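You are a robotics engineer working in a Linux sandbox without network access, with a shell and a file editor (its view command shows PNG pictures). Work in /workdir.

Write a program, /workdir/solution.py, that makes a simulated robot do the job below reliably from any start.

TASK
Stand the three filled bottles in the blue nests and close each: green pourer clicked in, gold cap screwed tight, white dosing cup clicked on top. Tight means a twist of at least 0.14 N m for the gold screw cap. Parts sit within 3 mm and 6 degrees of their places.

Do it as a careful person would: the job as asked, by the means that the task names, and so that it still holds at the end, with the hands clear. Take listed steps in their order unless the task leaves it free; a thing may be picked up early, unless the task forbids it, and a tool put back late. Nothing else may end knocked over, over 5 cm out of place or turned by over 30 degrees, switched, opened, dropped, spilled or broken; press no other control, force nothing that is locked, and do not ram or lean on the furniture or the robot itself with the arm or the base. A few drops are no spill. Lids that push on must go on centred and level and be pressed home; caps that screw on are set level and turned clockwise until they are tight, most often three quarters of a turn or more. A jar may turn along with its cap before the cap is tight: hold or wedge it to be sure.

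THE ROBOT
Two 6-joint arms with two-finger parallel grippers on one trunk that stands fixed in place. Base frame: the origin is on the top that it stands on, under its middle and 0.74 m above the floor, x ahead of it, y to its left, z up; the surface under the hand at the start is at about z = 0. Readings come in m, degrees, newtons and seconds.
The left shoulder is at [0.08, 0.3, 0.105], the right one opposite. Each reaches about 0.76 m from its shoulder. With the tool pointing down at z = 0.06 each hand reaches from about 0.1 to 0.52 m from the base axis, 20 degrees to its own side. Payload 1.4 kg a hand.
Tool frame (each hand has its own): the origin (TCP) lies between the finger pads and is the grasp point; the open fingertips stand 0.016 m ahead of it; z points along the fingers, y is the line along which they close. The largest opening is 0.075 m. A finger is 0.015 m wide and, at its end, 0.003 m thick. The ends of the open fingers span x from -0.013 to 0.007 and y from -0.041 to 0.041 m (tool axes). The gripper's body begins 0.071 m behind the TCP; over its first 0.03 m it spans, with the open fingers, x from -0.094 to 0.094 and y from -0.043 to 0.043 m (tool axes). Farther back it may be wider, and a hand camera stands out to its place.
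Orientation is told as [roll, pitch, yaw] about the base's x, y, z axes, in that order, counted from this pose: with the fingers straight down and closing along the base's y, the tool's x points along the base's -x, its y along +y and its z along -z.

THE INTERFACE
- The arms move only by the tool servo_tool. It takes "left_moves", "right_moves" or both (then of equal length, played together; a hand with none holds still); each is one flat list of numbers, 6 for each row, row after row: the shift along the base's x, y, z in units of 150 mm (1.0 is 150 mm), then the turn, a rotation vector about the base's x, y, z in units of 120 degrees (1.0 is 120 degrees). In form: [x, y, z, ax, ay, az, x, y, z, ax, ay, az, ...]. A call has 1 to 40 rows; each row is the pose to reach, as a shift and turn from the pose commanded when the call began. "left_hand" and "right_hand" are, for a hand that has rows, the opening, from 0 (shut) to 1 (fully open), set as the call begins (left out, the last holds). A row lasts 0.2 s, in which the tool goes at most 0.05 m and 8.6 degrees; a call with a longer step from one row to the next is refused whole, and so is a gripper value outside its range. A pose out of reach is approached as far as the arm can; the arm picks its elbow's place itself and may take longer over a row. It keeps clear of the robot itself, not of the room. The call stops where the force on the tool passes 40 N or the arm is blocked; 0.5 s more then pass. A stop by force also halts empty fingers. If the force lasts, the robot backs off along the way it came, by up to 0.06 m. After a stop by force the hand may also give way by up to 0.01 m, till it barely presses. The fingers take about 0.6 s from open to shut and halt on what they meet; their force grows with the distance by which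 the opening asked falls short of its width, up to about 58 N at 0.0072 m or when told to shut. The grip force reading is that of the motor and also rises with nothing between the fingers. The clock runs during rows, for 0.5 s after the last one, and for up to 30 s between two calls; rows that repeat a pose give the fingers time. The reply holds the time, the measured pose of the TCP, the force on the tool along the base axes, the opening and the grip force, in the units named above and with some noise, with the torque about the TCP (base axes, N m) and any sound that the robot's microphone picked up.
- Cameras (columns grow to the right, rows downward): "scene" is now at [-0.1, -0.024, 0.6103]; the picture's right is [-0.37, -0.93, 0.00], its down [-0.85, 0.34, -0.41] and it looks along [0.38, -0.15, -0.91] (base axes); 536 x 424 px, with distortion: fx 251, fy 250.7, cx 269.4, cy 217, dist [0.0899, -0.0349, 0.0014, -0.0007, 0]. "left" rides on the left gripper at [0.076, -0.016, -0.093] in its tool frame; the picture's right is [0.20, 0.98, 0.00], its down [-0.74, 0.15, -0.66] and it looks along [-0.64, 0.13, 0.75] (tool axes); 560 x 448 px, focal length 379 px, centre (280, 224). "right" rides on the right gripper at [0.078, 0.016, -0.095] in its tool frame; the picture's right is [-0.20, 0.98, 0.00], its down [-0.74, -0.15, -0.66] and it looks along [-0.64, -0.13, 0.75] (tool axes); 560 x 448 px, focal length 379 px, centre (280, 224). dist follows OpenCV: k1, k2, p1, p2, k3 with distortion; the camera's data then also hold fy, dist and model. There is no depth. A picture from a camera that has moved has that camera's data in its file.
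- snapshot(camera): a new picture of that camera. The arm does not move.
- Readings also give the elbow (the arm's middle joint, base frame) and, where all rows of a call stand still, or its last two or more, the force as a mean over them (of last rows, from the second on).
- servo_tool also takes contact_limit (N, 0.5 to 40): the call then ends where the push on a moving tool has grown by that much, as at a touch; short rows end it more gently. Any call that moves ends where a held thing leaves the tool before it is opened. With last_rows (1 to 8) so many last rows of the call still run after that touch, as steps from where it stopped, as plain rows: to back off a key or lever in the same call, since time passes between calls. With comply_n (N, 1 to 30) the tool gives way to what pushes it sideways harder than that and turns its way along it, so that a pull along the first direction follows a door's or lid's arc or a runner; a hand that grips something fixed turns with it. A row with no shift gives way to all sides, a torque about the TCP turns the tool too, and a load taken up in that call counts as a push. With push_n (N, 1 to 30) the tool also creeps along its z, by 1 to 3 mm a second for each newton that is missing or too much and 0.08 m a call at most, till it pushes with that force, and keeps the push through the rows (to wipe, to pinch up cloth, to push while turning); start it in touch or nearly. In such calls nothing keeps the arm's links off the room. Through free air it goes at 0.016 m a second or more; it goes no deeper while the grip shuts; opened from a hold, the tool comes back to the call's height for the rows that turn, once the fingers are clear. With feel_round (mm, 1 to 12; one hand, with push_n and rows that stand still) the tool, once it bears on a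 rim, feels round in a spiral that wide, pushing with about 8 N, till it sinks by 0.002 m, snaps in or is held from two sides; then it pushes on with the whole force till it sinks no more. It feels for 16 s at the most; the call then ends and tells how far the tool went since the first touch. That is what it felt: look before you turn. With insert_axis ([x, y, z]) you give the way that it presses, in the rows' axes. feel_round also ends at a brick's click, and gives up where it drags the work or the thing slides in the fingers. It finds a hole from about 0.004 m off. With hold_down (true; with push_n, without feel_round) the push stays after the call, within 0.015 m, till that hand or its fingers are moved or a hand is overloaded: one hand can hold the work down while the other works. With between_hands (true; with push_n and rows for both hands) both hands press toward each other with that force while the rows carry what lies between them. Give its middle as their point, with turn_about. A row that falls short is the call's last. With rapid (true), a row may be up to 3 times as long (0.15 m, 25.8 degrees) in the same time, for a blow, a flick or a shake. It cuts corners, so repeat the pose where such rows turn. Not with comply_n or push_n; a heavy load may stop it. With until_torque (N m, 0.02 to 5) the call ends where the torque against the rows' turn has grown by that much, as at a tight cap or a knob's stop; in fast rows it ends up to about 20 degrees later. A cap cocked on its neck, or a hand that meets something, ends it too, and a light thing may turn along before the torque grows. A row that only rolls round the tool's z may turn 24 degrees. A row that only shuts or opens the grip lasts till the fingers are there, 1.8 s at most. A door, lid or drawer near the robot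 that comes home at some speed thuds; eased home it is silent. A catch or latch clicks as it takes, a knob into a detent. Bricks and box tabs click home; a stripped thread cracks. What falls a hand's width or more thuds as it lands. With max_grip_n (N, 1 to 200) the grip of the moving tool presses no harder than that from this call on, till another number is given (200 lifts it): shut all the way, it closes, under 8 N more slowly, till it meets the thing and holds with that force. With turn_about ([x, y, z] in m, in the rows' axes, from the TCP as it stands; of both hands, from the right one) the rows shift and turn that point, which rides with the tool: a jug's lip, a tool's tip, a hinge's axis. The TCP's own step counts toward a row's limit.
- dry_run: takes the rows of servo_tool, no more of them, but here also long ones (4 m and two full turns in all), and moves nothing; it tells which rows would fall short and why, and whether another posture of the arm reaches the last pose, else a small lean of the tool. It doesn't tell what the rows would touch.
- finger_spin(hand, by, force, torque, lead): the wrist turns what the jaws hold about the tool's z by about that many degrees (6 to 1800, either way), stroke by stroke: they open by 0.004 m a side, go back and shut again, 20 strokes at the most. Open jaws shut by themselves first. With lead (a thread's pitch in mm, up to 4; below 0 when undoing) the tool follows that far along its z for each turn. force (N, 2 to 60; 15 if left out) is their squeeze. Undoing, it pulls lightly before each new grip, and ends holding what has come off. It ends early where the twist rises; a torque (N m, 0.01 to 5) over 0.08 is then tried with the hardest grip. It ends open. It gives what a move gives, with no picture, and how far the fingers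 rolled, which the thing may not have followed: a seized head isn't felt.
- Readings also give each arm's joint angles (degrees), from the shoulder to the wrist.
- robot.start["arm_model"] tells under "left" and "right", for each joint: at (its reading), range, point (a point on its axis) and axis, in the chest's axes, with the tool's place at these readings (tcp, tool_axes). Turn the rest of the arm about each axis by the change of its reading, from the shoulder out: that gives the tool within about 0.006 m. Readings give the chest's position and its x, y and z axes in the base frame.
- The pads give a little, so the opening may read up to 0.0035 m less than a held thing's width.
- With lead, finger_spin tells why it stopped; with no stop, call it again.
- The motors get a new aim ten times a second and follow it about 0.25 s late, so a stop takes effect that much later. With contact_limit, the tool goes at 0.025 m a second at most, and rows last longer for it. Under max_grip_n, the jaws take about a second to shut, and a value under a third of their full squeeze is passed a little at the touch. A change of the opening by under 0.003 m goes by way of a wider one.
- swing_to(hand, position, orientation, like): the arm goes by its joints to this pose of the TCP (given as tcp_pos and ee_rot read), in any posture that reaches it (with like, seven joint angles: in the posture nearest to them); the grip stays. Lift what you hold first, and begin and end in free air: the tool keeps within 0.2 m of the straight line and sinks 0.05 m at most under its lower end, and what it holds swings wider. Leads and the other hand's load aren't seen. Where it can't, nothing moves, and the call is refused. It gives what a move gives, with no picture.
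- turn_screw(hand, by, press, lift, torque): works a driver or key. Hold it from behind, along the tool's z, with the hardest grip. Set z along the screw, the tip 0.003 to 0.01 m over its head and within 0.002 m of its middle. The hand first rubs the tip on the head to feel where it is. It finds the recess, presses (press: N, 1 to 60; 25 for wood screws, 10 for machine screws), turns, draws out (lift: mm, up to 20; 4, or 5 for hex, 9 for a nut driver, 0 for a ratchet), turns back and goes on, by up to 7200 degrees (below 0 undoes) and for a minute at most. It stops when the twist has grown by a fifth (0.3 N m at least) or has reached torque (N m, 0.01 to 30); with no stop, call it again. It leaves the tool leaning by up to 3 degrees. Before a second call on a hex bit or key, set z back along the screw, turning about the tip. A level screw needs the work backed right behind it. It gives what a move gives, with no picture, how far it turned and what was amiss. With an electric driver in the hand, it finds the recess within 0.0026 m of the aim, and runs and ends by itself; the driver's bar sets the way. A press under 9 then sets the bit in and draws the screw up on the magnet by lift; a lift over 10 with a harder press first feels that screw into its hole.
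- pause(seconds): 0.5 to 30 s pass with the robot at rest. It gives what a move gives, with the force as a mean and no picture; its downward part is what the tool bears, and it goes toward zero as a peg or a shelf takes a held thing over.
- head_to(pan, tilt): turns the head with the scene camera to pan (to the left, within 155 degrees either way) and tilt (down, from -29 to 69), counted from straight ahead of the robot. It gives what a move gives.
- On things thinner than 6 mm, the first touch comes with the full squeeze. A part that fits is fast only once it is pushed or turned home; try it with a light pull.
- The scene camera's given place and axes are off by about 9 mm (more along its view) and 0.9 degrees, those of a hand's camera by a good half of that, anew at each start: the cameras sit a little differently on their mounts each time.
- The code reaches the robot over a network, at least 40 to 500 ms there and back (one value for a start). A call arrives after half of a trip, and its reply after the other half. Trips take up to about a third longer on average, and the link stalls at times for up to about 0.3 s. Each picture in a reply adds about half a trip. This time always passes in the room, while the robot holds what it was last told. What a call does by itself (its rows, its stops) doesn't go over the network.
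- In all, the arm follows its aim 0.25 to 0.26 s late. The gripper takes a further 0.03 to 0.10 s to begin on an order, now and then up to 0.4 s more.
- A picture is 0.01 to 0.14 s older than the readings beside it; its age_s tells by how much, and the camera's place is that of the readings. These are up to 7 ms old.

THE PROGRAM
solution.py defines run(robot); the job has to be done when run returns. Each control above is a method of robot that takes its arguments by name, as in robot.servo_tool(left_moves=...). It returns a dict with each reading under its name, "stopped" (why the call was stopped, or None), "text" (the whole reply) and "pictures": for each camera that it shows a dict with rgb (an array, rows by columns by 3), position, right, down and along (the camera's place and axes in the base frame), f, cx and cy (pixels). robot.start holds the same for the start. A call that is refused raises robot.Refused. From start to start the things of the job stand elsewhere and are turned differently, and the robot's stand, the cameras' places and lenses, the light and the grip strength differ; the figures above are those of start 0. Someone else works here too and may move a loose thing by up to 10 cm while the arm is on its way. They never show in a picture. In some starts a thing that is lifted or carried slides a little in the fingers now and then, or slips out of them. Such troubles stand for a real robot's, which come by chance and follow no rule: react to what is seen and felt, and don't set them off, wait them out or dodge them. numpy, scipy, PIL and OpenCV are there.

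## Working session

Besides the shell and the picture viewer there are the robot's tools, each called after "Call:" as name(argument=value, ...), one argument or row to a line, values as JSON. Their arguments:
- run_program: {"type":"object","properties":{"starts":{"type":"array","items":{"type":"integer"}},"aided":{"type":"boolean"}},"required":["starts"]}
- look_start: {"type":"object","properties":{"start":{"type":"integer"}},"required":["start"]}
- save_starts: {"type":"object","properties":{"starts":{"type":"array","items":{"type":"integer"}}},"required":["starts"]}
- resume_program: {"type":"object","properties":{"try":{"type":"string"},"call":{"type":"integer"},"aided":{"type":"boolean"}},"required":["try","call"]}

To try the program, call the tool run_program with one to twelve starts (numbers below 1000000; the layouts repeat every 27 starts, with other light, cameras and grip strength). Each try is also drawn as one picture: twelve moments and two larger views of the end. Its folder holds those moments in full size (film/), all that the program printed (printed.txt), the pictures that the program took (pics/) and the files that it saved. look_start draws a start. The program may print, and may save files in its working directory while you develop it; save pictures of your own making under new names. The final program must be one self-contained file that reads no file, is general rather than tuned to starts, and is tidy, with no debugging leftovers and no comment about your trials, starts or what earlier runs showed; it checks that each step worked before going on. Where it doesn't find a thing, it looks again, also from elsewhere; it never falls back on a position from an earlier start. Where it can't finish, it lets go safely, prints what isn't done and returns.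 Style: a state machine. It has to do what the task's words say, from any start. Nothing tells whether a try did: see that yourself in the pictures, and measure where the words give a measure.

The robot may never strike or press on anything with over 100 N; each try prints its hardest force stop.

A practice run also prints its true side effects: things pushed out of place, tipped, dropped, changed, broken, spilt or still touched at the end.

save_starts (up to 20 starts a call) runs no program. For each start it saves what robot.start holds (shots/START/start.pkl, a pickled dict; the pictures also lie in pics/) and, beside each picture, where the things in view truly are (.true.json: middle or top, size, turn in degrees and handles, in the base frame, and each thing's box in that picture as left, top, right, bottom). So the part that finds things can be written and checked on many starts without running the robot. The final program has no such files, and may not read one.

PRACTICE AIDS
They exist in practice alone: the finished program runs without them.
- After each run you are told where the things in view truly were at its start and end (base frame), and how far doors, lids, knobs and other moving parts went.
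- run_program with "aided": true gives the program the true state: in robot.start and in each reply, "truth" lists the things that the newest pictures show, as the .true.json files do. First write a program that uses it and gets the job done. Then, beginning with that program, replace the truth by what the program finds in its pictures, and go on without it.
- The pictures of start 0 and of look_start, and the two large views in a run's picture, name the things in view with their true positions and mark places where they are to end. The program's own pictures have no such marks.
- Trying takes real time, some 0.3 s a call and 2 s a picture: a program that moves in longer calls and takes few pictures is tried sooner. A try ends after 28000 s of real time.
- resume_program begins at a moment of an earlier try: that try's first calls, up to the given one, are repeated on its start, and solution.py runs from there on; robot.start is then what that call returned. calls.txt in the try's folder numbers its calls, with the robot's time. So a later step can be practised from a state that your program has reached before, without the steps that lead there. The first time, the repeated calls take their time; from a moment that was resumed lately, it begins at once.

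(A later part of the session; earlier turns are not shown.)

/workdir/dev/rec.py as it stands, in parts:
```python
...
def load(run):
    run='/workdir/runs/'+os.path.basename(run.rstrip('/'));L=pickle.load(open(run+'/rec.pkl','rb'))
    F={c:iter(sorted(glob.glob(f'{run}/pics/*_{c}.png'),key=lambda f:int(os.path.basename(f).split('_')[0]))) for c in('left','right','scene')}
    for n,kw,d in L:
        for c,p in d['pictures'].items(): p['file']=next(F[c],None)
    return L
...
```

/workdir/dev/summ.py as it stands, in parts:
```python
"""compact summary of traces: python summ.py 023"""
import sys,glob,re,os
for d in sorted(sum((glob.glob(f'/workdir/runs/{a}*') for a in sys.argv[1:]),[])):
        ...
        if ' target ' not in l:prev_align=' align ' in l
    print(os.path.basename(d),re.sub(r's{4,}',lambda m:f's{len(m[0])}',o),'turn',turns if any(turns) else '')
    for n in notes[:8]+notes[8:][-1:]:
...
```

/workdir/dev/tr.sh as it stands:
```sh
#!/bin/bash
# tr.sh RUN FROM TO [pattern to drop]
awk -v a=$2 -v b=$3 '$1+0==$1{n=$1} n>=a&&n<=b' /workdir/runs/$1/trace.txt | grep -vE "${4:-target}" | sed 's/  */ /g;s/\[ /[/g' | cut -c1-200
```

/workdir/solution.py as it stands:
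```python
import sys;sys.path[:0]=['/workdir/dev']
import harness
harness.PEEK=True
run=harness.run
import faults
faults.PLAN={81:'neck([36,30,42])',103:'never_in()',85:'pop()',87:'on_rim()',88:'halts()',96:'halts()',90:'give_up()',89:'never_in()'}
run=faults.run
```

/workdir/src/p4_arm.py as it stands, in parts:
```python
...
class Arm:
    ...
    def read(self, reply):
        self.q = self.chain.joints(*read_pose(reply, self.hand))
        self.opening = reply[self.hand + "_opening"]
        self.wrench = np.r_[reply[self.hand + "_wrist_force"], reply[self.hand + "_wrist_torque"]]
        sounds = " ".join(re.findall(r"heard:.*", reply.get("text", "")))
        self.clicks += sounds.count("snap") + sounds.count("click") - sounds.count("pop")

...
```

```bash
cd /workdir/dev && python - <<'E'
s=open('summ.py').read()
s=s.replace("import sys,glob,re,os","import sys,glob,re,os,pickle")
s=s.replace("'turn',turns if any(turns) else '')","'turn',turns if any(turns) else '','net clicks',sum(x.count('snap')-x.count('pop') for n,kw,r in pickle.load(open(d+'/rec.pkl','rb')) for x in re.findall('heard:.*',r.get('text',''))))")
open('summ.py','w').write(s)
E
python summ.py 035 | grep -v injected; ./tr.sh 035_start81 50 200 'target|lower|pressed|choose' | cut -c1-170
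```

```text
035_start103 [search] B[down][search] B B B(-20) P[down][search] P P P C[down][search] CwsssTsTs Cws4TsTs CsssTsTs D[down][search] D D D turn [0, 540, 540, 540] net clicks 6
035_start81 [search] B B B[rec] P P P CsssTsTs CsssTsTs CwsssTsTs Dww^ww^w Dw Dww^ww^ww^w turn [540, 539, 540] net clicks 6
     !! pick: a pose is out of reach
035_start85 [search] B B B P P P C[down][poke][poke][poke][poke][search] CsssTsTs CsssTsTs CsssTsTs Dw D D turn [0, 540, 540, 540] net clicks 6
035_start87  B B B P[poke] P P CsssTsTs Cws4TsTs CsssTsTs D[poke] Dw D turn [540, 540, 539] net clicks 6
     !! let go early
     !! let go early
     !! let go early
035_start88 [search] B B[rec] B P P P[rec] CsssTsTs[rec] Cs[rec]ssTsTs C[rec]sssTsTs Dww^ww^ D D turn [540, 540, 540] net clicks 6
035_start89  B[down][search] B B[search] B B P[down][search] P[poke] P P C[down][search] Cs4[rec]TsTs Css[rec]ssTsTs[search] CsssTsTs D[down][search] D D Dw turn [0, 539, 541, 540] net clicks 6
     !! tighten: a pose is out of reach
     !! tighten: a pose is out of reach
035_start90  B B B P[rec] turn  net clicks 0
     !! Not done: nest 1 lacks its pourer, screw cap, dosing cup; nest 2 lacks its pourer, screw cap, dosing cup; nest 3 lacks its pourer, screw cap, dosing cup
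035_start96 [search] B B[rec] B B[search] B(-30) P[rec] P[search] P P C[rec]s5[rec]s4TsTs[rec] Cs7TsTs CsssTsTs D D D turn [539, 540, 541] net clicks 6
 53 99 == pick bottle tcp[100.7 74. 126.3] bottle3 pourer3 cap3 cup3
 55 103 grasp m0.67 s0.97 moved [0.9 -2.3 7.5] in tool [2.4 -2.3 43.3] op 0.0602 yaw -0 pitch 0 r 0.377
 60 111 gripped m0.95 s0.63 moved [2.8 0.1 0.1] in tool [0.2 -2. 52.1] op 0.034 yaw 0 pitch 0 r 0.374
!! slide injected [36, 30, 42]
 64 121 == carry bottle tcp[104. 71.6 147.2] bottle2 pourer3 cap3 cup3
 69 137 == insert bottle tcp[199.5 -300.9 156.1] bottle2 pourer3 cap3 cup3
 70 137 align m1.00 err [3.2 -0.7 26.2] held [0. -0.1 93.5] ax[0. -0.4] yaw -15 r 0.140 z 62.6 T[amber [0.196, -0.299, 0.11] yaw-162 tilt1 z0.063]
 75 144 align m1.00 err [-0.6 0.7 -0.7] held [0.1 -0.1 93.5] ax[0. -0.4] yaw -15 r 0.136 z 35.9 T[amber [0.192, -0.3, 0.083] yaw-162 tilt1 z0.036]
 78 146 align m1.00 err [0.3 0.5 -0.4] held [0.1 -0.1 93.5] ax[0. -0.4] yaw -15 r 0.137 z 36.2 T[amber [0.193, -0.3, 0.083] yaw-162 tilt1 z0.037]
 88 161 == inspect bottle tcp[198.2 -299.4 103.9] bottle2 pourer3 cap3 cup3
 90 163 mounted m1.00 [0.4 0.6 10.2] own [2.4 -0.5 6.1] T[amber [0.195, -0.3, 0.055] yaw-162 tilt0 z0.008]
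 90 163 == approach bottle tcp[199.5 -298. 129.5] bottle2 pourer3 cap3 cup3
 96 173 == pick bottle tcp[257.9 70. 121.3] bottle2 pourer3 cap3 cup3
 98 176 grasp m0.73 s1.00 moved [0.6 0.3 0.5] in tool [-0.6 -1.5 49. ] op 0.0598 yaw -0 pitch 0 r 0.422
 103 185 gripped m0.97 s0.63 moved [1.3 -1. 0.1] in tool [0.4 -1.7 50.1] op 0.0343 yaw -0 pitch 0 r 0.422
!! slide injected [30, 42]
 107 194 == carry bottle tcp[259.5 74.4 132.9] bottle1 pourer3 cap3 cup3
 112 208 == insert bottle tcp[198. -199.5 144.7] bottle1 pourer3 cap3 cup3
 113 208 align m1.00 err [-0. -0.6 26.1] held [2. 0.5 82.6] ax[-0.5 -1. ] yaw -15 r 0.171 z 62.1 T[amber [0.192, -0.199, 0.11] yaw-129 tilt0 z0.063]
 118 214 align m0.95 err [0.8 0.9 -0.1] held [2. 0.5 82.6] ax[-0.5 -1. ] yaw -15 r 0.171 z 36.1 T[amber [0.194, -0.201, 0.084] yaw-130 tilt1 z0.036]
 123 220 align m0.92 err [0.6 -0.3 -0.5] held [2.1 0.5 82.6] ax[-0.6 -1. ] yaw -15 r 0.171 z 35.6 T[amber [0.193, -0.2, 0.083] yaw-130 tilt1 z0.036]
 128 225 align m0.90 err [-0.5 -0.3 0.1] held [2. 0.5 82.6] ax[-0.6 -1. ] yaw -15 r 0.170 z 36.4 T[amber [0.193, -0.2, 0.084] yaw-129 tilt1 z0.037]
 138 243 == inspect bottle tcp[197.4 -200.7 93.1] bottle1 pourer3 cap3 cup3
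 140 244 mounted m1.00 [0. -0.2 8.9] own [1.4 0. 6.4] T[amber [0.195, -0.2, 0.055] yaw-130 tilt0 z0.008]
 140 244 == approach bottle tcp[197.2 -201.9 128. ] bottle1 pourer3 cap3 cup3
 147 256 == pick bottle tcp[195.7 159.5 121.2] bottle1 pourer3 cap3 cup3
 149 259 grasp m0.83 s1.00 moved [0.5 -0.4 0.6] in tool [-1.6 -0.1 51.7] op 0.0596 yaw -90 pitch 0 r 0.477
 155 268 gripped m0.99 s0.62 moved [-0.1 -2.1 0.5] in tool [-0.2 -0.2 46. ] op 0.034 yaw -90 pitch 0 r 0.476
!! slide injected [42]
!! pick: a pose is out of reach
 157 272 == recover bottle tcp[196.8 157.2 70.5] bottle0 pourer3 cap3 cup3
 160 279 == carry bottle tcp[194.9 154.4 144.3] bottle0 pourer3 cap3 cup3
 165 294 == insert bottle tcp[196.4 -99.5 134.2] bottle0 pourer3 cap3 cup3
 166 294 align m0.98 err [-0.1 -1.8 26.1] held [1.6 -0.7 71.9] ax[-1.1 0.1] yaw -15 r 0.242 z 62.3 T[amber [0.191, -0.099, 0.11] yaw-45 tilt1 z0.063]
 171 300 align m1.00 err [-0.3 -0.6 -0.6] held [1.5 -0.7 71.9] ax[-1.1 0.1] yaw -15 r 0.242 z 35.7 T[amber [0.193, -0.1, 0.083] yaw-45 tilt1 z0.036]
 173 302 align m0.99 err [0.4 0.1 -0.3] held [1.5 -0.7 71.9] ax[-1.1 0.1] yaw -15 r 0.243 z 36.1 T[amber [0.194, -0.1, 0.084] yaw-45 tilt1 z0.037]
 183 316 == inspect bottle tcp[197.5 -100.1 79.8] bottle0 pourer3 cap3 cup3
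 185 318 mounted m0.99 [0.4 -0.8 9.3] own [2. 0.1 6.3] T[amber [0.195, -0.1, 0.055] yaw-45 tilt0 z0.008]
 185 318 == approach pourer tcp[197.7 -99.1 127.5] bottle0 pourer3 cap3 cup3
 191 329 == pick pourer tcp[178.2 -486.7 95. ] bottle0 pourer3 cap3 cup3
 193 332 grasp m0.97 s1.00 moved [-1. 0.3 1. ] in tool [1.3 0.2 28.8] op 0.0457 yaw 0 pitch 0 r 0.222
 199 340 gripped m0.98 s0.56 moved [-0.8 -0.9 0.2] in tool [-0.6 -0.8 27.5] op 0.0203 yaw 0 pitch 0 r 0.220
 200 343 == carry pourer tcp[179.1 -486.8 100.9] bottle0 pourer2 cap3 cup3
```

```bash
cd /workdir; ls; wc -l src/*.py; cat dev/build.py
```

```text
dev
pics
runs
shots
solution.py
src
start0
  122 src/p1_kin.py
  295 src/p2_vision.py
  206 src/p3_calib.py
  265 src/p4_arm.py
  678 src/p5_job.py
 1566 total
"""build.py [dev]: write solution.py from src/ (or the tracing stub)."""
import sys,glob,re
if sys.argv[1:2]==['dev']:
    open('/workdir/solution.py','w').write("import sys;sys.path[:0]=['/workdir/dev']\nimport harness\nharness.PEEK=True\nrun=harness.run\n"+''.join(l+'\n' for l in sys.argv[2:]))
else:
    text='\n\n'.join(''.join(l for l in open(f) if '# build: drop' not in l).strip('\n')+'\n' for f in sorted(glob.glob('/workdir/src/p*.py')))
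    compile(text,'solution.py','exec')
    open(sys.argv[1] if sys.argv[1:] else '/workdir/solution.py','w').write(text)
    print(len(text.split('\n')),'lines')
```

```bash
cd /workdir; cat src/p5_job.py | head -330
```

```text
from p4_arm import *  # build: drop


# ---------------------------------------------------------------- the job

class Part:
    """How a kind of part is handled. Lengths are in mm: the TCP's height over the foot and the width when
    held, and the foot's height where it first touches its place, where it has gone in, and where it ends."""

    def __init__(self, name, kind, hold, width, entry, inside, seat, squeeze, press, snaps=False):
        self.name, self.kind, self.shape = name, kind, CLOSE_SHAPES[kind]
        self.lean, self.slide = (rad(1), 0.02) if kind == "bottle" else (1e-5, 0.0)
        self.hold, self.width, self.entry, self.inside, self.seat = np.array([hold, width, entry, inside, seat]) * 1e-3
        self.squeeze, self.press, self.snaps = squeeze, press, snaps


STEPS = [Part("bottle", "bottle", 50, 34, 32, 17, 8, squeeze=30, press=2),
         Part("pourer", "pourer", 28, 20.2, 101, 97.5, 92, squeeze=30, press=11, snaps=True),
         Part("screw cap", "cap", 22, 26.6, 110, 96.5, 94, squeeze=200, press=4),
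         Part("dosing cup", "cup", 22, 33, 113.5, 94, 89.5, squeeze=30, press=15, snaps=True)]
BOTTLE, POURER, CAP, CUP = STEPS
CAP_HOME = 0.0895
SNUG, TIGHT = 0.22, 0.32  # N m, well over the twist asked for because the reading is rough
CAP_PRESS, WEDGE_PUSH, WEDGE_LEAN = 20, 15, rad(4.5)
NESTS, MOST_MISHAPS = 3, 25
# Turns of the hand at a nest. The handy ones leave the most room between the hand and the arm's own base.
HANDY_TURNS, ODD_TURNS = (15, 22, 27, 32, 38), (0, -15, 50, -30, 65, -50, 80, -70)
# Offsets in mm, along the hand's x and y, at which a part that stays on the rim is tried again.
PECKS = np.array([(0, 0), (0, 0), (1.3, 0), (-1.3, 0), (0, 1.2), (0, -1.2), (2.6, 0), (-2.6, 0)]) * 1e-3
# Views as (radius, azimuth, height, hand's turn, pitch), for the right arm; they mirror for the left.
SURVEY = ([(0.19, azimuth, 0.165, 0, 0) for azimuth in np.linspace(-95, 95, 9)]
          + [(0.21, azimuth, 0.16, -80, 0) for azimuth in (70, 35, 0, -35)]
          + [(0.21, azimuth, 0.16, 80, 0) for azimuth in (-70, -35, 0, 35)]
          + [(0.21, 35, 0.19, 20, -15), (0.21, -50, 0.19, -20, -15)])
SEARCH = [(radius, azimuth, height, turned, pitch) for azimuth in range(-105, 106, 15)
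          for radius, height, turned, pitch in ((0.2, 0.19, 0, -15), (0.17, 0.16, 0, 0))] + SURVEY[9:17]


class Lost(Exception):
    """The part is no longer in the hand."""


class Held:
    """A part in the hand: its foot and axis in the camera's axes, kept up to date from pictures."""

    def __init__(self, part, arm, fit, pitch):
        self.part, self.arm, self.calibration, self.pitch = part, arm, arm.calibration, pitch
        self.foot, self.axis = fit.foot, fit.axis

    @property
    def middle(self):
        return self.foot + self.axis * self.part.shape.middle

    def in_tool(self):
        place, axes = self.calibration.mount()
        return place + axes @ self.foot, axes @ self.axis

    def spheres(self):
        """The room that the part takes, with some to spare below it in case it slides."""
        (foot, axis), shape = self.in_tool(), self.part.shape
        lowest = 0.6 * shape.radius - max(self.part.hold + self.part.slide - foot[2], 0) * (self.part.slide > 0)
        return [(*(foot + axis * z), shape.radius) for z in np.arange(lowest, shape.height, 0.015)]

    def gauge(self, picture):
        """Follow any sliding or tipping in the fingers; false if the part isn't seen."""
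        shape, (across, between, _) = self.part.shape, self.calibration.mount()[1]

        def look(tilt, slide):
            axis = turn(between * tilt) @ self.axis
            foot = self.middle - axis * (shape.middle + 0.6 * slide)
            spans = np.array([slide * axis, 0.4 * slide * across, 0.0015 * between])
            return Fit(picture, shape, scan(picture, shape, foot, axis, spans), axis, lean=self.part.lean)

        fit = look(0, 0.008)
        if fit.match < (0.92 if self.part is BOTTLE else 0.6) or norm(fit.foot - self.foot) > 0.003:
            tilts = rad([0, -3, 3, -6, 6, -9, 9, -12, 12]) if self.part is BOTTLE else [0]
            fit = max([fit] + [look(tilt, self.part.hold * 0.5) for tilt in tilts], key=lambda fit: round(fit.match * 25))
        trace(self, "gauge", fit)  # build: drop
        if fit.match < 0.35:
            return False
        shift, ray = fit.foot - self.foot, unit(self.middle)
        deeper = ray * (shift @ ray)
        slid = norm(shift - 0.65 * deeper) > 0.0008
        self.foot, self.axis = fit.foot if slid else fit.foot - deeper, fit.axis
        return True

    def pose(self, foot, yaw, most_lean=rad(6)):
        """The tool's pose that stands the part on this spot: upright, or leaning as little as the wrist allows."""
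        own_foot, axis = self.in_tool()
        upright = tool_down(yaw, self.pitch)
        upright = turn(np.cross(upright @ axis, UP)) @ upright
        hinge = about(2, self.arm.chain.bearing(foot)[1])[:, 1]
        rots = turn(-np.outer(np.linspace(0, most_lean, 13), hinge)) @ upright
        places = foot - rots @ own_foot
        best = np.argmax(within_limits(self.calibration.joints_for(places, rots)))
        return places[best], rots[best]

    @property
    def height(self):
        tcp, rot = self.arm.pose
        return (tcp + rot @ self.in_tool()[0])[2]


class Job:
    """The state machine. Each state is a method that returns the next one, or None at the end."""

    def __init__(self, robot):
        self.arms = [Arm(robot, hand) for hand in ("right", "left")]
        self.arms.sort(key=lambda arm: -blue_near(robot.start["pictures"]["scene"], arm.chain))
        self.things, self.nests, self.ways_tried = [], [], []
        self.part = self.target = self.source = self.nest = self.spot = self.held = self.yaw = self.pitch = None
        self.placed, self.felt_home, self.attempts, self.turns_left = False, False, 0, 0.0
        self.tries = {part: 0 for part in STEPS}
        self.given_up = set()

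    @property
    def arm(self):
        return self.arms[0]

    @property
    def calibration(self):
        return self.arm.calibration

    def run(self):
        state, mishaps = self.survey, 0
        while state and mishaps <= MOST_MISHAPS:
            try:
                trace(self, state)  # build: drop
                state = state()
            except (Halt, Lost, np.linalg.LinAlgError) as trouble:
                print(f"{state.__name__}: {trouble}")
                mishaps += 1
                state = self.recover if mishaps < MOST_MISHAPS else self.abandon
        self.report()

    # ------------------------------------------------------------ knowledge

    def loose(self, kind=None):
        return [thing for thing in self.things if not thing.gone and thing.kind != "nest" and kind in (None, thing.kind)]

    def confirmed(self):
        """The loose parts of the kind in question that have shown in more than one picture."""
        return [thing for thing in self.loose(self.part.kind) if len(thing.fits) > 1]

    def lacking(self):
        return len(self.nests) < NESTS or len(self.confirmed()) < len(self.open_nests(self.part))

    def open_nests(self, part):
        return [nest for nest in self.nests if len(nest.stack) == STEPS.index(part) and nest not in self.given_up]

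    def planner(self, opening, without=None):
        cylinders = [(*thing.foot[:2], thing.shape.radius, thing.foot[2] + thing.shape.height)
                     for thing in self.loose() + self.nests if thing is not without]
        cylinders += [(*nest.foot[:2], 0.018, nest.stack[-1].seat + nest.stack[-1].shape.height)
                      for nest in self.nests if nest.stack and nest is not without]
        return Planner(self.arm, cylinders, opening, self.held.spheres() if self.held else ())

    def observe(self):
        """Take a picture and bring the map up to date with it; things that should show but don't are dropped."""
        picture = self.arm.snapshot()
        fits = [fit for fit in self.calibration.detect(picture, 0.06) if fit.shape.kind == "nest" or all(
            norm((self.calibration.place_of(fit) - nest.foot)[:2]) > 0.03 for nest in self.nests)]
        gather(self.calibration, fits, self.things, 0.01)
        place, axes = self.calibration.camera(picture.q)
        standing = [(thing.foot, thing.shape) for thing in self.loose()]
        standing += [(nest.foot + UP * done.seat, done.shape) for nest in self.nests for done in nest.stack]
        for thing in self.loose():
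            core = (solid(thing.shape.core, thing.foot, UP) - place) @ axes
            if thing.fits[-1].picture is picture:
                thing.doubt = 0
            elif 0.05 < core[:, 2].min() < 0.4 and picture.shows(picture.project(core)).mean() > 0.95:
                nearer = [(solid(np.concatenate(shape.bulk), foot, UP) - place) @ axes for foot, shape in standing
                          if norm(foot - place) < norm(thing.foot - place) - 0.005]
                hidden = picture.covered([body for body in nearer if body[:, 2].min() > 0.02])
                thing.doubt += picture.shows(picture.project(core), hidden).mean() > 0.9
                thing.gone = thing.doubt >= min(len(thing.fits), 2)
        self.calibration.adjust(self.things)
        self.nests += [thing for thing in self.things
                       if thing.kind == "nest" and len(thing.fits) > 1 and thing not in self.nests][:NESTS - len(self.nests)]
        picture.release()
        return picture

    def find_place(self, picture):
        """The point on the bench under the middle of the nest, or of the bottle in it; None if that doesn't show."""
        calibration, nest = self.calibration, self.nest
        place, axes = calibration.camera(picture.q)
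        parts = STEPS[:STEPS.index(self.part) + (not self.held)]
        bodies = [[(solid(piece, nest.foot + UP * z, UP) - place) @ axes for piece in part.shape.bulk
                   for z in (part.seat, min(part.seat, CAP_HOME))] for part in parts]
        in_hand = [solid(piece, self.held.foot, self.held.axis) for piece in self.part.shape.bulk] if self.held else []
        fit = calibration.locate(picture, nest.shape, nest.foot, 0.006, 0.003, picture.covered(sum(bodies, in_hand), 4))
        foot = calibration.place_of(fit)
        trace(self, "target", fit, foot)  # build: drop
        seen = fit.match * fit.seen > 0.25
        if self.part is BOTTLE:
            return foot if seen else None
        foot, seat = foot if seen else nest.foot, UP * BOTTLE.seat
        fit = calibration.locate(picture, SHOULDER_RING, foot + seat, 0.006, 0, picture.covered(sum(bodies[1:], in_hand), 4))
        trace(self, "target", fit, calibration.place_of(fit))  # build: drop
        return calibration.place_of(fit) - seat if fit.match * fit.seen > 0.17 else None

    # ------------------------------------------------------------ moves

    def view(self, arm, radius, azimuth, height, turned, pitch):
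        azimuth, turned = rad(azimuth) * -arm.chain.side, rad(turned) * -arm.chain.side
        return arm.reach(arm.chain.polar(radius, azimuth, height), tool_down(azimuth + turned, rad(pitch)), rad(12))

    def go(self, goal, then=(), opening=None):
        """Travel to the goal's joints if there is a clear way there, and on through then; false if not."""
        legs = self.planner(opening or self.arm.opening).route(goal, then, self.held.pitch if self.held else 0.0)
        if legs is None:
            return False
        if opening:
            self.arm.grip(opening)
        self.arm.travel([[q] for q in legs], 0.022 if self.held else 0.035)
        return True

    def rise(self, height):
        """Straight up, as far toward this height as the arm gets."""
        tcp, rot = self.arm.pose
        heights = np.linspace(0, max(height - tcp[2], 0), 9)[1:]
        column = self.arm.reach(tcp + np.outer(heights, UP), rot, rad(12))
        column = column[np.cumprod(np.isfinite(column[:, 0])) > 0]
        if len(column):
            self.arm.play(column + self.arm.trim, 0.015)

    def over_nest(self, height):
        """Joints for the hand at this height over the top of the part on the nest."""
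        top = self.part.seat + self.part.shape.height
        return self.arm.reach(self.nest.foot + UP * (top + height), tool_down(self.yaw), rad(12))

    def check_grip(self):
        if self.arm.opening < EMPTY_OPENING:
            self.held = None
            raise Lost(f"the {self.part.name} has left the hand")

    # ------------------------------------------------------------ states

    def survey(self):
        """Look round with the arm next to the nests, which also calibrates it."""
        for arm in self.arms:
            azimuth = deg(arm.chain.bearing(arm.pose[0])[1]) * -arm.chain.side
            arm.travel([[self.view(arm, arm.chain.bearing(arm.pose[0])[0], azimuth, 0.15, 0, 0)],
                        [self.view(arm, 0.19, azimuth, 0.165, 0, 0)]])
        for _ in self.arms:
            arm, idle = self.arms
            idle.travel([[self.view(idle, radius, -75, 0.165, 0, 0)] for radius in (0.19, 0.26)])
            pictures = []
            for view in SURVEY:
                arm.travel([[self.view(arm, *view)]], 0.035)
                pictures.append(arm.snapshot())
            arm.calibration.learn_mount(pictures, arm.opening)
            for picture in pictures:
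                arm.calibration.hide_fingers(picture, arm.opening)
            self.things = map_out(arm.calibration, pictures)
            self.nests = sorted((thing for thing in self.things if thing.kind == "nest"), key=lambda nest: -len(nest.fits))[:NESTS]
            if len(self.nests) > 1:
                break
            self.arms.reverse()
        return self.choose

    def choose(self):
        """Settle on the next kind of part, and on what to do about it."""
        self.part = next((part for part in STEPS if self.open_nests(part)), None)
        if self.part is None:
            return self.withdraw
        self.placed, self.felt_home, self.attempts, self.arm.clicks = False, False, 0, 0
        self.tries[self.part] += 1
        if self.tries[self.part] > 12:
            self.given_up.update(self.open_nests(self.part))
            return self.choose
        self.nest = next((nest for nest in self.open_nests(self.part) if nest.unfastened), None)
        return self.revisit if self.nest else self.search if self.lacking() else self.approach

    def revisit(self):
        """Go back to a nest whose top part has come loose."""
        self.nest.unfastened = False
        for turned in HANDY_TURNS + ODD_TURNS:
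            self.yaw = self.arm.chain.bearing(self.nest.foot)[1] + rad(turned) * self.arm.chain.side
            if self.go(self.over_nest(0.045), [self.over_nest(0.016)], self.part.width + 0.016):
                return self.inspect
        raise Halt("no clear way to the nest")

    def search(self):
        """Look from more places, beginning near where such a part was last seen, until none is missing."""
        hints = [thing for thing in self.things if thing.kind == self.part.kind and thing not in self.confirmed()]
        last = max(hints, key=lambda thing: (thing is self.target, not thing.gone)).foot if hints else self.arm.pose[0]
        azimuth = deg(self.arm.chain.bearing(last)[1]) * -self.arm.chain.side
        for view in sorted(SEARCH, key=lambda view: abs(view[1] + 0.5 * view[3] - azimuth)):
            if self.go(self.view(self.arm, *view), opening=FULL_OPENING):
                self.observe()
                if not self.lacking():
                    break
        if not self.loose(self.part.kind):
            self.given_up.update(self.open_nests(self.part))
            return self.choose
        return self.approach

    def column(self, foot, yaw, pitch):
        """Joints from above a part down to the grasp."""
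        heights = self.part.hold + np.linspace(0.075 if self.part is BOTTLE else 0.06, 0, 7)
        return self.arm.reach(foot + np.outer(heights, UP), tool_down(yaw, pitch), rad(12))

    def grasps(self, thing):
        """Ways to take a thing, each (cost, yaw, pitch): upright fingers, wide gaps and new directions are best."""
        planner = self.planner(self.part.width + 0.026, without=thing)
        radius, azimuth = self.arm.chain.bearing(thing.foot)
        farther = self.arm.chain.polar(radius + 0.006, azimuth, thing.foot[2] + self.part.hold + 0.004)
        ways = []
        for pitch in (0, -10, -20, -30, -40):
            for turned in range(-105, 106, 15):
                yaw = azimuth + rad(turned)
                if np.isfinite(self.arm.reach(farther, tool_down(yaw, rad(pitch)))).all():
                    gap = planner.clearance(self.column(thing.foot, yaw, rad(pitch)))
                    tried = sum(norm(foot - thing.foot) < 0.02 and abs(wrap(old - yaw)) < rad(20) for foot, old in self.ways_tried)
                    if gap > 0.003:
                        ways.append((3 * abs(pitch) + 0.25 * abs(turned) + 4e3 * max(0.015 - gap, 0) + 40 * tried, yaw, rad(pitch)))
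        return ways

    def approach(self):
        """Go above the part that is easiest to take, and look at it."""
        calibration, part = self.calibration, self.part
        ways = [(cost + 200 * self.arm.chain.bearing(thing.foot)[0] + 60 * thing.doubt + 60 / len(thing.fits), yaw, pitch, thing)
                for thing in self.confirmed() or self.loose(part.kind) for cost, yaw, pitch in self.grasps(thing)]
        for _, self.yaw, self.pitch, self.target in sorted(ways, key=lambda way: way[0])[:40]:
            self.ways_tried.append((self.target.foot, self.yaw))
            column = self.column(self.target.foot, self.yaw, self.pitch)
            if self.go(column[0], column[1:], part.width + 0.026):
                break
        else:
```

```bash
cd /workdir; sed -n 330,700p src/p5_job.py
```

```text
        else:
            raise Halt(f"no clear way to a {part.name}")
        thing, picture = self.target, self.observe()
        if thing.fits[-1].picture is picture:
            self.source = calibration.place_of(thing.fits[-1], part.shape.floor)
            return self.pick
        moved = any(other.fits[-1].picture is picture and norm(other.foot - thing.foot) < 0.03 for other in self.loose(part.kind))
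        fit = calibration.locate(picture, thing.shape, thing.foot, 0.012, 0.015)
        trace(self, "faint", moved, fit.match)  # build: drop
        if fit.match > 0.5 and not moved:
            self.source = calibration.place_of(fit)
            return self.pick
        thing.gone = True
        return self.choose

    def pick(self):
        """Come down round the part and take it."""
        column = self.column(self.source, self.yaw, self.pitch)
        if self.planner(self.arm.opening, without=self.target).clearance(column) < 0.002:
            return self.choose
        self.arm.play(column, 0.015)
        self.target.gone = True
        return self.grasp(self.source)

    def grasp(self, foot):
        """With the fingers round the part: centre on it by eye, grip it, note how it sits in the hand, and lift."""
        part, arm = self.part, self.arm
        fit = self.calibration.locate(arm.snapshot(), part.shape, foot, 0.008, 0.006)
        trace(self, "grasp", fit, foot)  # build: drop
        if fit.match < 0.5:
            self.rise(foot[2] + part.hold + 0.07)
            return self.choose
        foot = self.calibration.place_of(fit)
        arm.settle(foot + UP * part.hold, tool_down(self.yaw, self.pitch), 0.0008)
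        arm.grip(0, part.squeeze)
        fit = self.calibration.locate(arm.snapshot(), part.shape, foot, 0.005, 0.003, lean=part.lean)
        trace(self, "gripped", fit, foot)  # build: drop
        if fit.match < 0.3 or abs(arm.opening - part.width) > 0.003:
            raise Lost(f"the {part.name} isn't properly in the fingers")
        self.held = Held(part, arm, fit, self.pitch)
        self.rise(foot[2] + part.hold + part.slide + 0.07)
        return self.carry

    def carry(self):
        """Take the part to just above a nest that waits for it, with the hand turned so that it has room there."""
        part, arm, chain = self.part, self.arm, self.arm.chain
        self.check_grip()
        if part.slide:
            self.held.gauge(arm.snapshot())
            self.rise(arm.pose[0][2] + 0.07 + part.slide - self.held.height)
        nests = sorted(self.open_nests(part), key=lambda nest: chain.bearing(nest.foot)[0], reverse=bool(self.held.pitch))
        for self.nest in nests:
            radius, azimuth = chain.bearing(self.nest.foot)
            planner = self.planner(part.width + 0.014, without=self.nest)
            for inward, turns in ((0.012, HANDY_TURNS), (0.008, HANDY_TURNS), (0.004, HANDY_TURNS), (0.0, HANDY_TURNS + ODD_TURNS)):
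                for turned in turns:
                    self.yaw = azimuth + rad(turned) * chain.side
                    feet = [(radius, part.entry + part.slide + 0.012, 12), (radius, part.entry + 0.003, 6),
                            (radius - inward, part.entry, 12), (radius - inward, part.seat, 3)]
                    path = np.array([arm.reach(*self.held.pose(chain.polar(r, azimuth, z), self.yaw, rad(lean)))
                                     for r, z, lean in feet])
                    if planner.clearance(path) > 0.005 and self.go(path[0], path[1:]):
                        return self.insert
        return self.set_down

    def align(self, peck):
        """Bring the part's foot just over its place, going by pictures that show both; returns that place."""
        spot = None
        for _ in range(4):
            self.check_grip()
            picture = self.arm.snapshot()
            found = self.find_place(picture) if self.held.gauge(picture) else None
            if found is None:
                break
            spot = found + tool_down(self.yaw)[:, :2] @ peck
            tcp, rot = self.held.pose(spot + UP * (self.part.entry + 0.003), self.yaw)
            trace(self, "align", tcp)  # build: drop
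            if norm((tcp - self.arm.pose[0]) * [1, 1, 0.3]) < 0.0006:
                break
            self.arm.settle(tcp, rot, 0.0004)
        return spot

    def lower(self, spot):
        """Let the part down in steps, wiggling it where it catches; true once it has gone in."""
        part, arm, held = self.part, self.arm, self.held
        height, wiggles = part.entry, 2

        def caught():
            lag = held.height - spot[2] - height
            return not arm.clicks and height + lag > part.inside and lag > max(0.002, 0.005 - 0.001 * arm.wrench[2])

        while height > part.seat - 0.001 and not arm.clicks:
            height = max(height - 0.0045, part.seat - 0.001)
            arm.move(*held.pose(spot + UP * height, self.yaw), step=0.004)
            trace(self, "lower", height, spot)  # build: drop
            while caught():
                if not wiggles:
                    return False
                wiggles -= 1
                self.wiggle(np.r_[spot[:2], held.height - 0.004])
                trace(self, "wiggled", height, spot)  # build: drop
        return arm.clicks > 0 if arm.clicks else held.height - spot[2] < part.inside + 0.003

    def wiggle(self, foot):
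        """Twist the lightly pressed part to and fro while its foot goes round a small spiral."""
        share = np.linspace(0, 1, 25)[1:]
        spiral = 0.003 * np.sin(np.pi * share)[:, None] * np.c_[np.cos(4 * np.pi * share), np.sin(4 * np.pi * share), 0 * share]
        for twist in rad([8, 4, 0]):
            yaws = self.yaw - twist * np.sin(6 * np.pi * share)
            path = [self.arm.loaded(*self.held.pose(foot + offset, yaw), np.zeros(3)) for offset, yaw in zip(spiral, yaws)]
            if self.arm.allowed(path).all():
                return self.arm.send(path + path[-1:])

    def insert(self):
        """Put the part in its place and press it home; where it stays on the rim, lift it and try again."""
        part, arm, nest = self.part, self.arm, self.nest
        for peck in PECKS:
            self.spot = self.align(peck)
            if self.spot is not None and self.lower(self.spot):
                break
            arm.move(*self.held.pose(nest.foot + UP * (part.entry + 0.012), self.yaw, rad(12)))
            if arm.clicks < 0 and part is CAP:
                nest.stack, nest.unfastened = nest.stack[:-1], True
                return self.set_down
            arm.clicks = 0
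        else:
            return self.set_down
        self.press(self.held.pose(self.spot + UP * part.seat, self.yaw), part.press * np.array([1, 1, 1.6] if part.snaps else [1, 1]))
        arm.grip(part.width + 0.016)
        self.held, self.placed, self.felt_home = None, True, part is BOTTLE
        return self.inspect

    def press(self, pose, forces):
        """Press down with one force after the other, from the height at which the tool is, until a click; then ease off."""
        for force in [*forces, 0]:
            if self.arm.clicks <= 0 or not force:
                self.arm.move(np.r_[pose[0][:2], self.arm.pose[0][2]], pose[1], -UP * force, 0.005)
                trace(self, "pressed", force / 1e3, self.nest.foot)  # build: drop

    def sight_on_nest(self):
        """The place under the part that is on the nest and the height of its foot, or None if it doesn't show."""
        part, picture = self.part, self.arm.snapshot()
        spot, shape = self.find_place(picture), MOUNTED_SHAPES[part.kind]
        if spot is None:
            return None
        fit = self.calibration.locate(picture, shape, spot + UP * (part.seat + 0.004), 0.004, 0.01)
        eye = self.calibration.camera(picture.q)[0]
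        ray = self.calibration.place_of(fit) + UP * shape.middle - eye
        foot = eye + ray * ((spot - eye)[:2] @ ray[:2]) / (ray[:2] @ ray[:2]) - UP * shape.middle
        trace(self, "mounted", fit, foot, spot)  # build: drop
        if fit.match < 0.5:
            return None
        return spot, (self.calibration.place_of(fit) if part is BOTTLE else foot)[2] - spot[2]

    def inspect(self):
        """Look at the part on the nest, and see to whatever it still needs."""
        part, arm = self.part, self.arm
        self.rise(part.seat + part.shape.height + 0.028)
        sight = self.sight_on_nest()
        for height in (0.03, 0.045):
            if sight is None:
                arm.travel([[self.over_nest(height)]])
                sight = self.sight_on_nest()
        if sight is None and not self.placed:
            return self.choose
        home = CAP_HOME if part is CAP else part.seat
        self.spot, height = sight or (self.spot, home if self.felt_home else part.seat)
        self.attempts += 1
        if (self.felt_home or part.snaps and arm.clicks > 0) and height < home + (0.006 if part is BOTTLE else 0.003):
            self.nest.stack.append(part)
        elif self.attempts > 5:
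            self.given_up.add(self.nest)
        elif height > part.inside + 0.003:
            arm.move(self.spot + UP * (height + part.hold), tool_down(self.yaw))
            self.pitch = 0.0
            return self.grasp(self.spot + UP * height)
        elif part is CAP:
            self.turns_left = (height - CAP_HOME) / 0.003
            return self.screw
        else:
            return self.press_home
        return self.choose

    def press_home(self):
        """Press the part down with the fingertips."""
        part, arm = self.part, self.arm
        tcp, rot = self.spot + UP * (part.seat + part.shape.height + 0.016), tool_down(self.yaw)
        arm.settle(tcp + UP * 0.012, rot)
        arm.grip(0.014)
        arm.move(tcp, rot, step=0.004)
        self.press((tcp, rot), [2] if part is BOTTLE else part.press * np.array([0.7, 1, 1.2 + 0.2 * self.attempts]))
        self.felt_home = part is BOTTLE or self.attempts > 3
        arm.move(tcp + UP * 0.012, rot)
        arm.grip(part.width + 0.016)
        return self.inspect

    def screwing_aim(self, yaw, load=0.0, side=0, inward=0.0):
        """The aim for a hand at the cap; a load of 1 presses on it, and side (1 or -1) then leans it toward one finger,
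        to wedge the bottle in its nest. The hand keeps a little away from the arm's base, where room is scarce."""
        outward = unit((self.spot - self.arm.chain.base) * [1, 1, 0])
        sideways = tool_down(yaw)[:, 1] * side * load
        tcp = self.spot + UP * (CAP_HOME + CAP.hold + 0.002) + 0.009 * sideways + (0.002 - inward) * outward
        rot = turn(np.cross(UP, sideways) * WEDGE_LEAN) @ tool_down(yaw)
        return self.arm.loaded(tcp, rot, WEDGE_PUSH * sideways + load * (2 * outward - CAP_PRESS * UP))

    def stroke_range(self, side):
        """The highest and lowest yaw of the longest stroke that the hand can get to and make."""
        turns = rad(np.arange(0, 200, 5))
        for inward in (0.002 + 0.001 * self.attempts, 0.001):
            usable = []
            for sense in (-1, 1):
                free, *pressed = (self.arm.allowed([self.screwing_aim(yaw, load, side, inward) for yaw in self.yaw + sense * turns])
                                  for load in (0, 0.4, 1))
                usable = np.r_[usable[:0:-1], np.cumprod(free) * np.all(pressed, 0)]
            yaws = self.yaw + np.r_[-turns[:0:-1], turns]
            firsts, ends = np.flatnonzero(np.diff(np.r_[0, usable, 0])).reshape(-1, 2).T
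            high, low = max(zip(yaws[ends - 1], yaws[firsts]), key=lambda span: span[0] - span[1], default=(self.yaw,) * 2)
            trace(self, "range", high, low)  # build: drop
            if high - low > rad(28):
                break
        return high, low

    def screw(self):
        """Turn the cap down stroke by stroke, pressing so that the bottle stays put."""
        self.arm.settle(self.spot + UP * (CAP_HOME + CAP.hold + 0.002), tool_down(self.yaw), 0.0008)
        high, low = self.stroke_range(0)
        wanted = np.clip(self.turns_left, 0, 1.5) * 2 * np.pi
        strokes = int(np.ceil(wanted / max(high - low, rad(10))))
        for _ in range(strokes):
            angle = min(wanted / strokes, high - low)
            self.stroke((high + low + angle) / 2, angle)
        return self.tighten

    def tighten(self):
        """Wedge the bottle and turn on until the twist rises; a last short stroke makes sure."""
        azimuth = self.arm.chain.bearing(self.spot)[1]
        side, (high, low) = max(((side, self.stroke_range(side)) for side in (1, -1)), key=lambda way: way[1][0] - way[1][1])
        angle = min(high - low, rad(75))
        start = np.clip(azimuth + angle / 2, low + angle, high)
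        for _ in range(int(rad(300) / max(angle, rad(20)))):
            self.felt_home = self.stroke(start, angle, side, SNUG)
            if self.felt_home:
                start = max(self.yaw, min(low + rad(35), high))
                self.stroke(start, min(start - low, rad(35)), side, TIGHT)
                break
        return self.inspect

    def stroke(self, start, angle, side=0, twist=None):
        """Grip the cap at the start yaw, turn it clockwise and let go; true if the twist rose to the one given."""
        arm, tight = self.arm, False
        arm.play([self.screwing_aim(yaw) for yaw in np.linspace(self.yaw, start, 30)])
        self.yaw = start
        arm.grip(0, CAP.squeeze)
        if abs(arm.opening - CAP.width) > 0.003:
            raise Lost("the screw cap isn't between the fingers")
        arm.play([self.screwing_aim(start, 1, side)], 0.012)
        trace(self, "turned", side)  # build: drop
        path = [self.screwing_aim(yaw, 1, side) for yaw in np.linspace(start, start - angle, int(np.clip(deg(angle) / 1.5, 8, 38)))]
        try:
            arm.send(path, until_torque=twist) if twist else arm.play(path)
        except Halt as stop:
            trace(self, "halt", str(stop))  # build: drop
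            if not re.search("torque|twist", str(stop)):
                raise
            tight = True
        self.yaw = start + wrap(yaw_of(arm.pose[1]) - start + angle / 2) - angle / 2
        trace(self, "turned", side)  # build: drop
        arm.play([self.screwing_aim(self.yaw)], 0.012)
        arm.grip(CAP.width + 0.016)
        trace(self, "turned", 9)  # build: drop
        return tight

    def set_down(self):
        """Stand the part on the bench again, if it was far off then nearer, to take it anew."""
        held, arm = self.held, self.arm
        azimuth = arm.chain.bearing(self.source)[1]
        spots = [arm.chain.polar(r, azimuth + rad(aside), 0) for aside in (0, 10, -10, 20, -20) for r in (0.38, 0.34, 0.3)]
        spots = [spot for spot in spots if all(norm((thing.foot - spot)[:2]) > (0.06 if thing.kind == "bottle" else 0.1)
                                               for thing in self.loose() + self.nests)]
        planner, self.nest = self.planner(held.part.width + 0.02), None
        for spot in spots if held.pitch else [self.source] + spots:
            for turned in sorted(range(-105, 106, 15), key=abs):
                tcp, rot = held.pose(spot, arm.chain.bearing(spot)[1] + rad(turned))
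                column = arm.reach(tcp + np.outer(np.linspace(0.06, 0.012, 7), UP), rot, rad(12))
                if np.isfinite(arm.reach(tcp, rot)).all() and planner.clearance(column) > 0.003 and self.go(column[0], column[1:]):
                    self.yaw = arm.chain.bearing(spot)[1] + rad(turned)
                    held.gauge(arm.snapshot())
                    tcp, rot = held.pose(spot, self.yaw)
                    arm.settle(tcp + UP * 0.012, rot, 0.001)
                    arm.move(tcp, rot, -3 * UP, 0.004)
                    arm.grip(held.part.width + 0.02)
                    self.held = None
                    self.rise(tcp[2] + 0.07)
                    self.observe()
                    return self.choose
        raise Halt("no clear way to set the part down")

    def recover(self):
        """After a mishap: take the load off, get clear, and carry on from what the hand holds."""
        arm = self.arm
        arm.play([arm.q], 0.01)
        if self.held:
            arm.grip(0, self.part.squeeze)
            self.check_grip()
        else:
            arm.grip(max(arm.opening, self.part.width + 0.02) if self.part else FULL_OPENING)
            arm.aim, arm.trim = arm.q, np.zeros(6)
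        self.rise(0.15)
        if self.held:
            return self.carry
        if self.nest and norm((arm.pose[0] - self.nest.foot)[:2]) < 0.04:
            self.placed = self.felt_home = False
            return self.inspect
        return self.choose if self.things else self.survey

    def abandon(self):
        """Too much has gone wrong: lower what the hand holds until it touches down, let go and get clear."""
        arm = self.arm
        if self.held:
            tcp, rot = arm.pose
            with suppress(Halt):
                arm.send(arm.reach(tcp - np.outer(np.linspace(0, self.held.height, 20), UP), rot, rad(12)), contact_limit=4)
            self.held = None
        arm.grip(FULL_OPENING)
        self.rise(0.15)
        return self.withdraw

    def withdraw(self):
        azimuth = deg(self.arm.chain.bearing(self.arm.pose[0])[1]) * -self.arm.chain.side
        self.go(self.view(self.arm, RING, min(azimuth, -60), CRUISE, 0, 0))

    def report(self):
        done = [len(nest.stack) for nest in self.nests] + [0] * (NESTS - len(self.nests))
        lacks = [f"nest {number} lacks its " + ", ".join(part.name for part in STEPS[count:])
                 for number, count in enumerate(done, 1) if count < len(STEPS)]
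        print("Not done: " + "; ".join(lacks) if lacks else "All three bottles stand closed in their nests.")


def blue_near(scene, chain):
    """How many strongly blue pixels of the scene picture lie on the bench near an arm's base."""
    hue, saturation, value = cv2.split(cv2.cvtColor(scene["rgb"], cv2.COLOR_RGB2HSV))
    rows, columns = np.nonzero((hue > 97) & (hue < 116) & (saturation > 150) & (value > 90))
    place, axes = camera_pose(scene)
    rays = np.c_[(columns - scene["cx"]) / scene["f"], (rows - scene["cy"]) / scene["f"], np.ones(len(rows))] @ axes.T
    return np.sum(chain.bearing(place + rays * (0.025 - place[2]) / rays[:, 2:])[0] < 0.28)


def run(robot):
    Job(robot).run()
```

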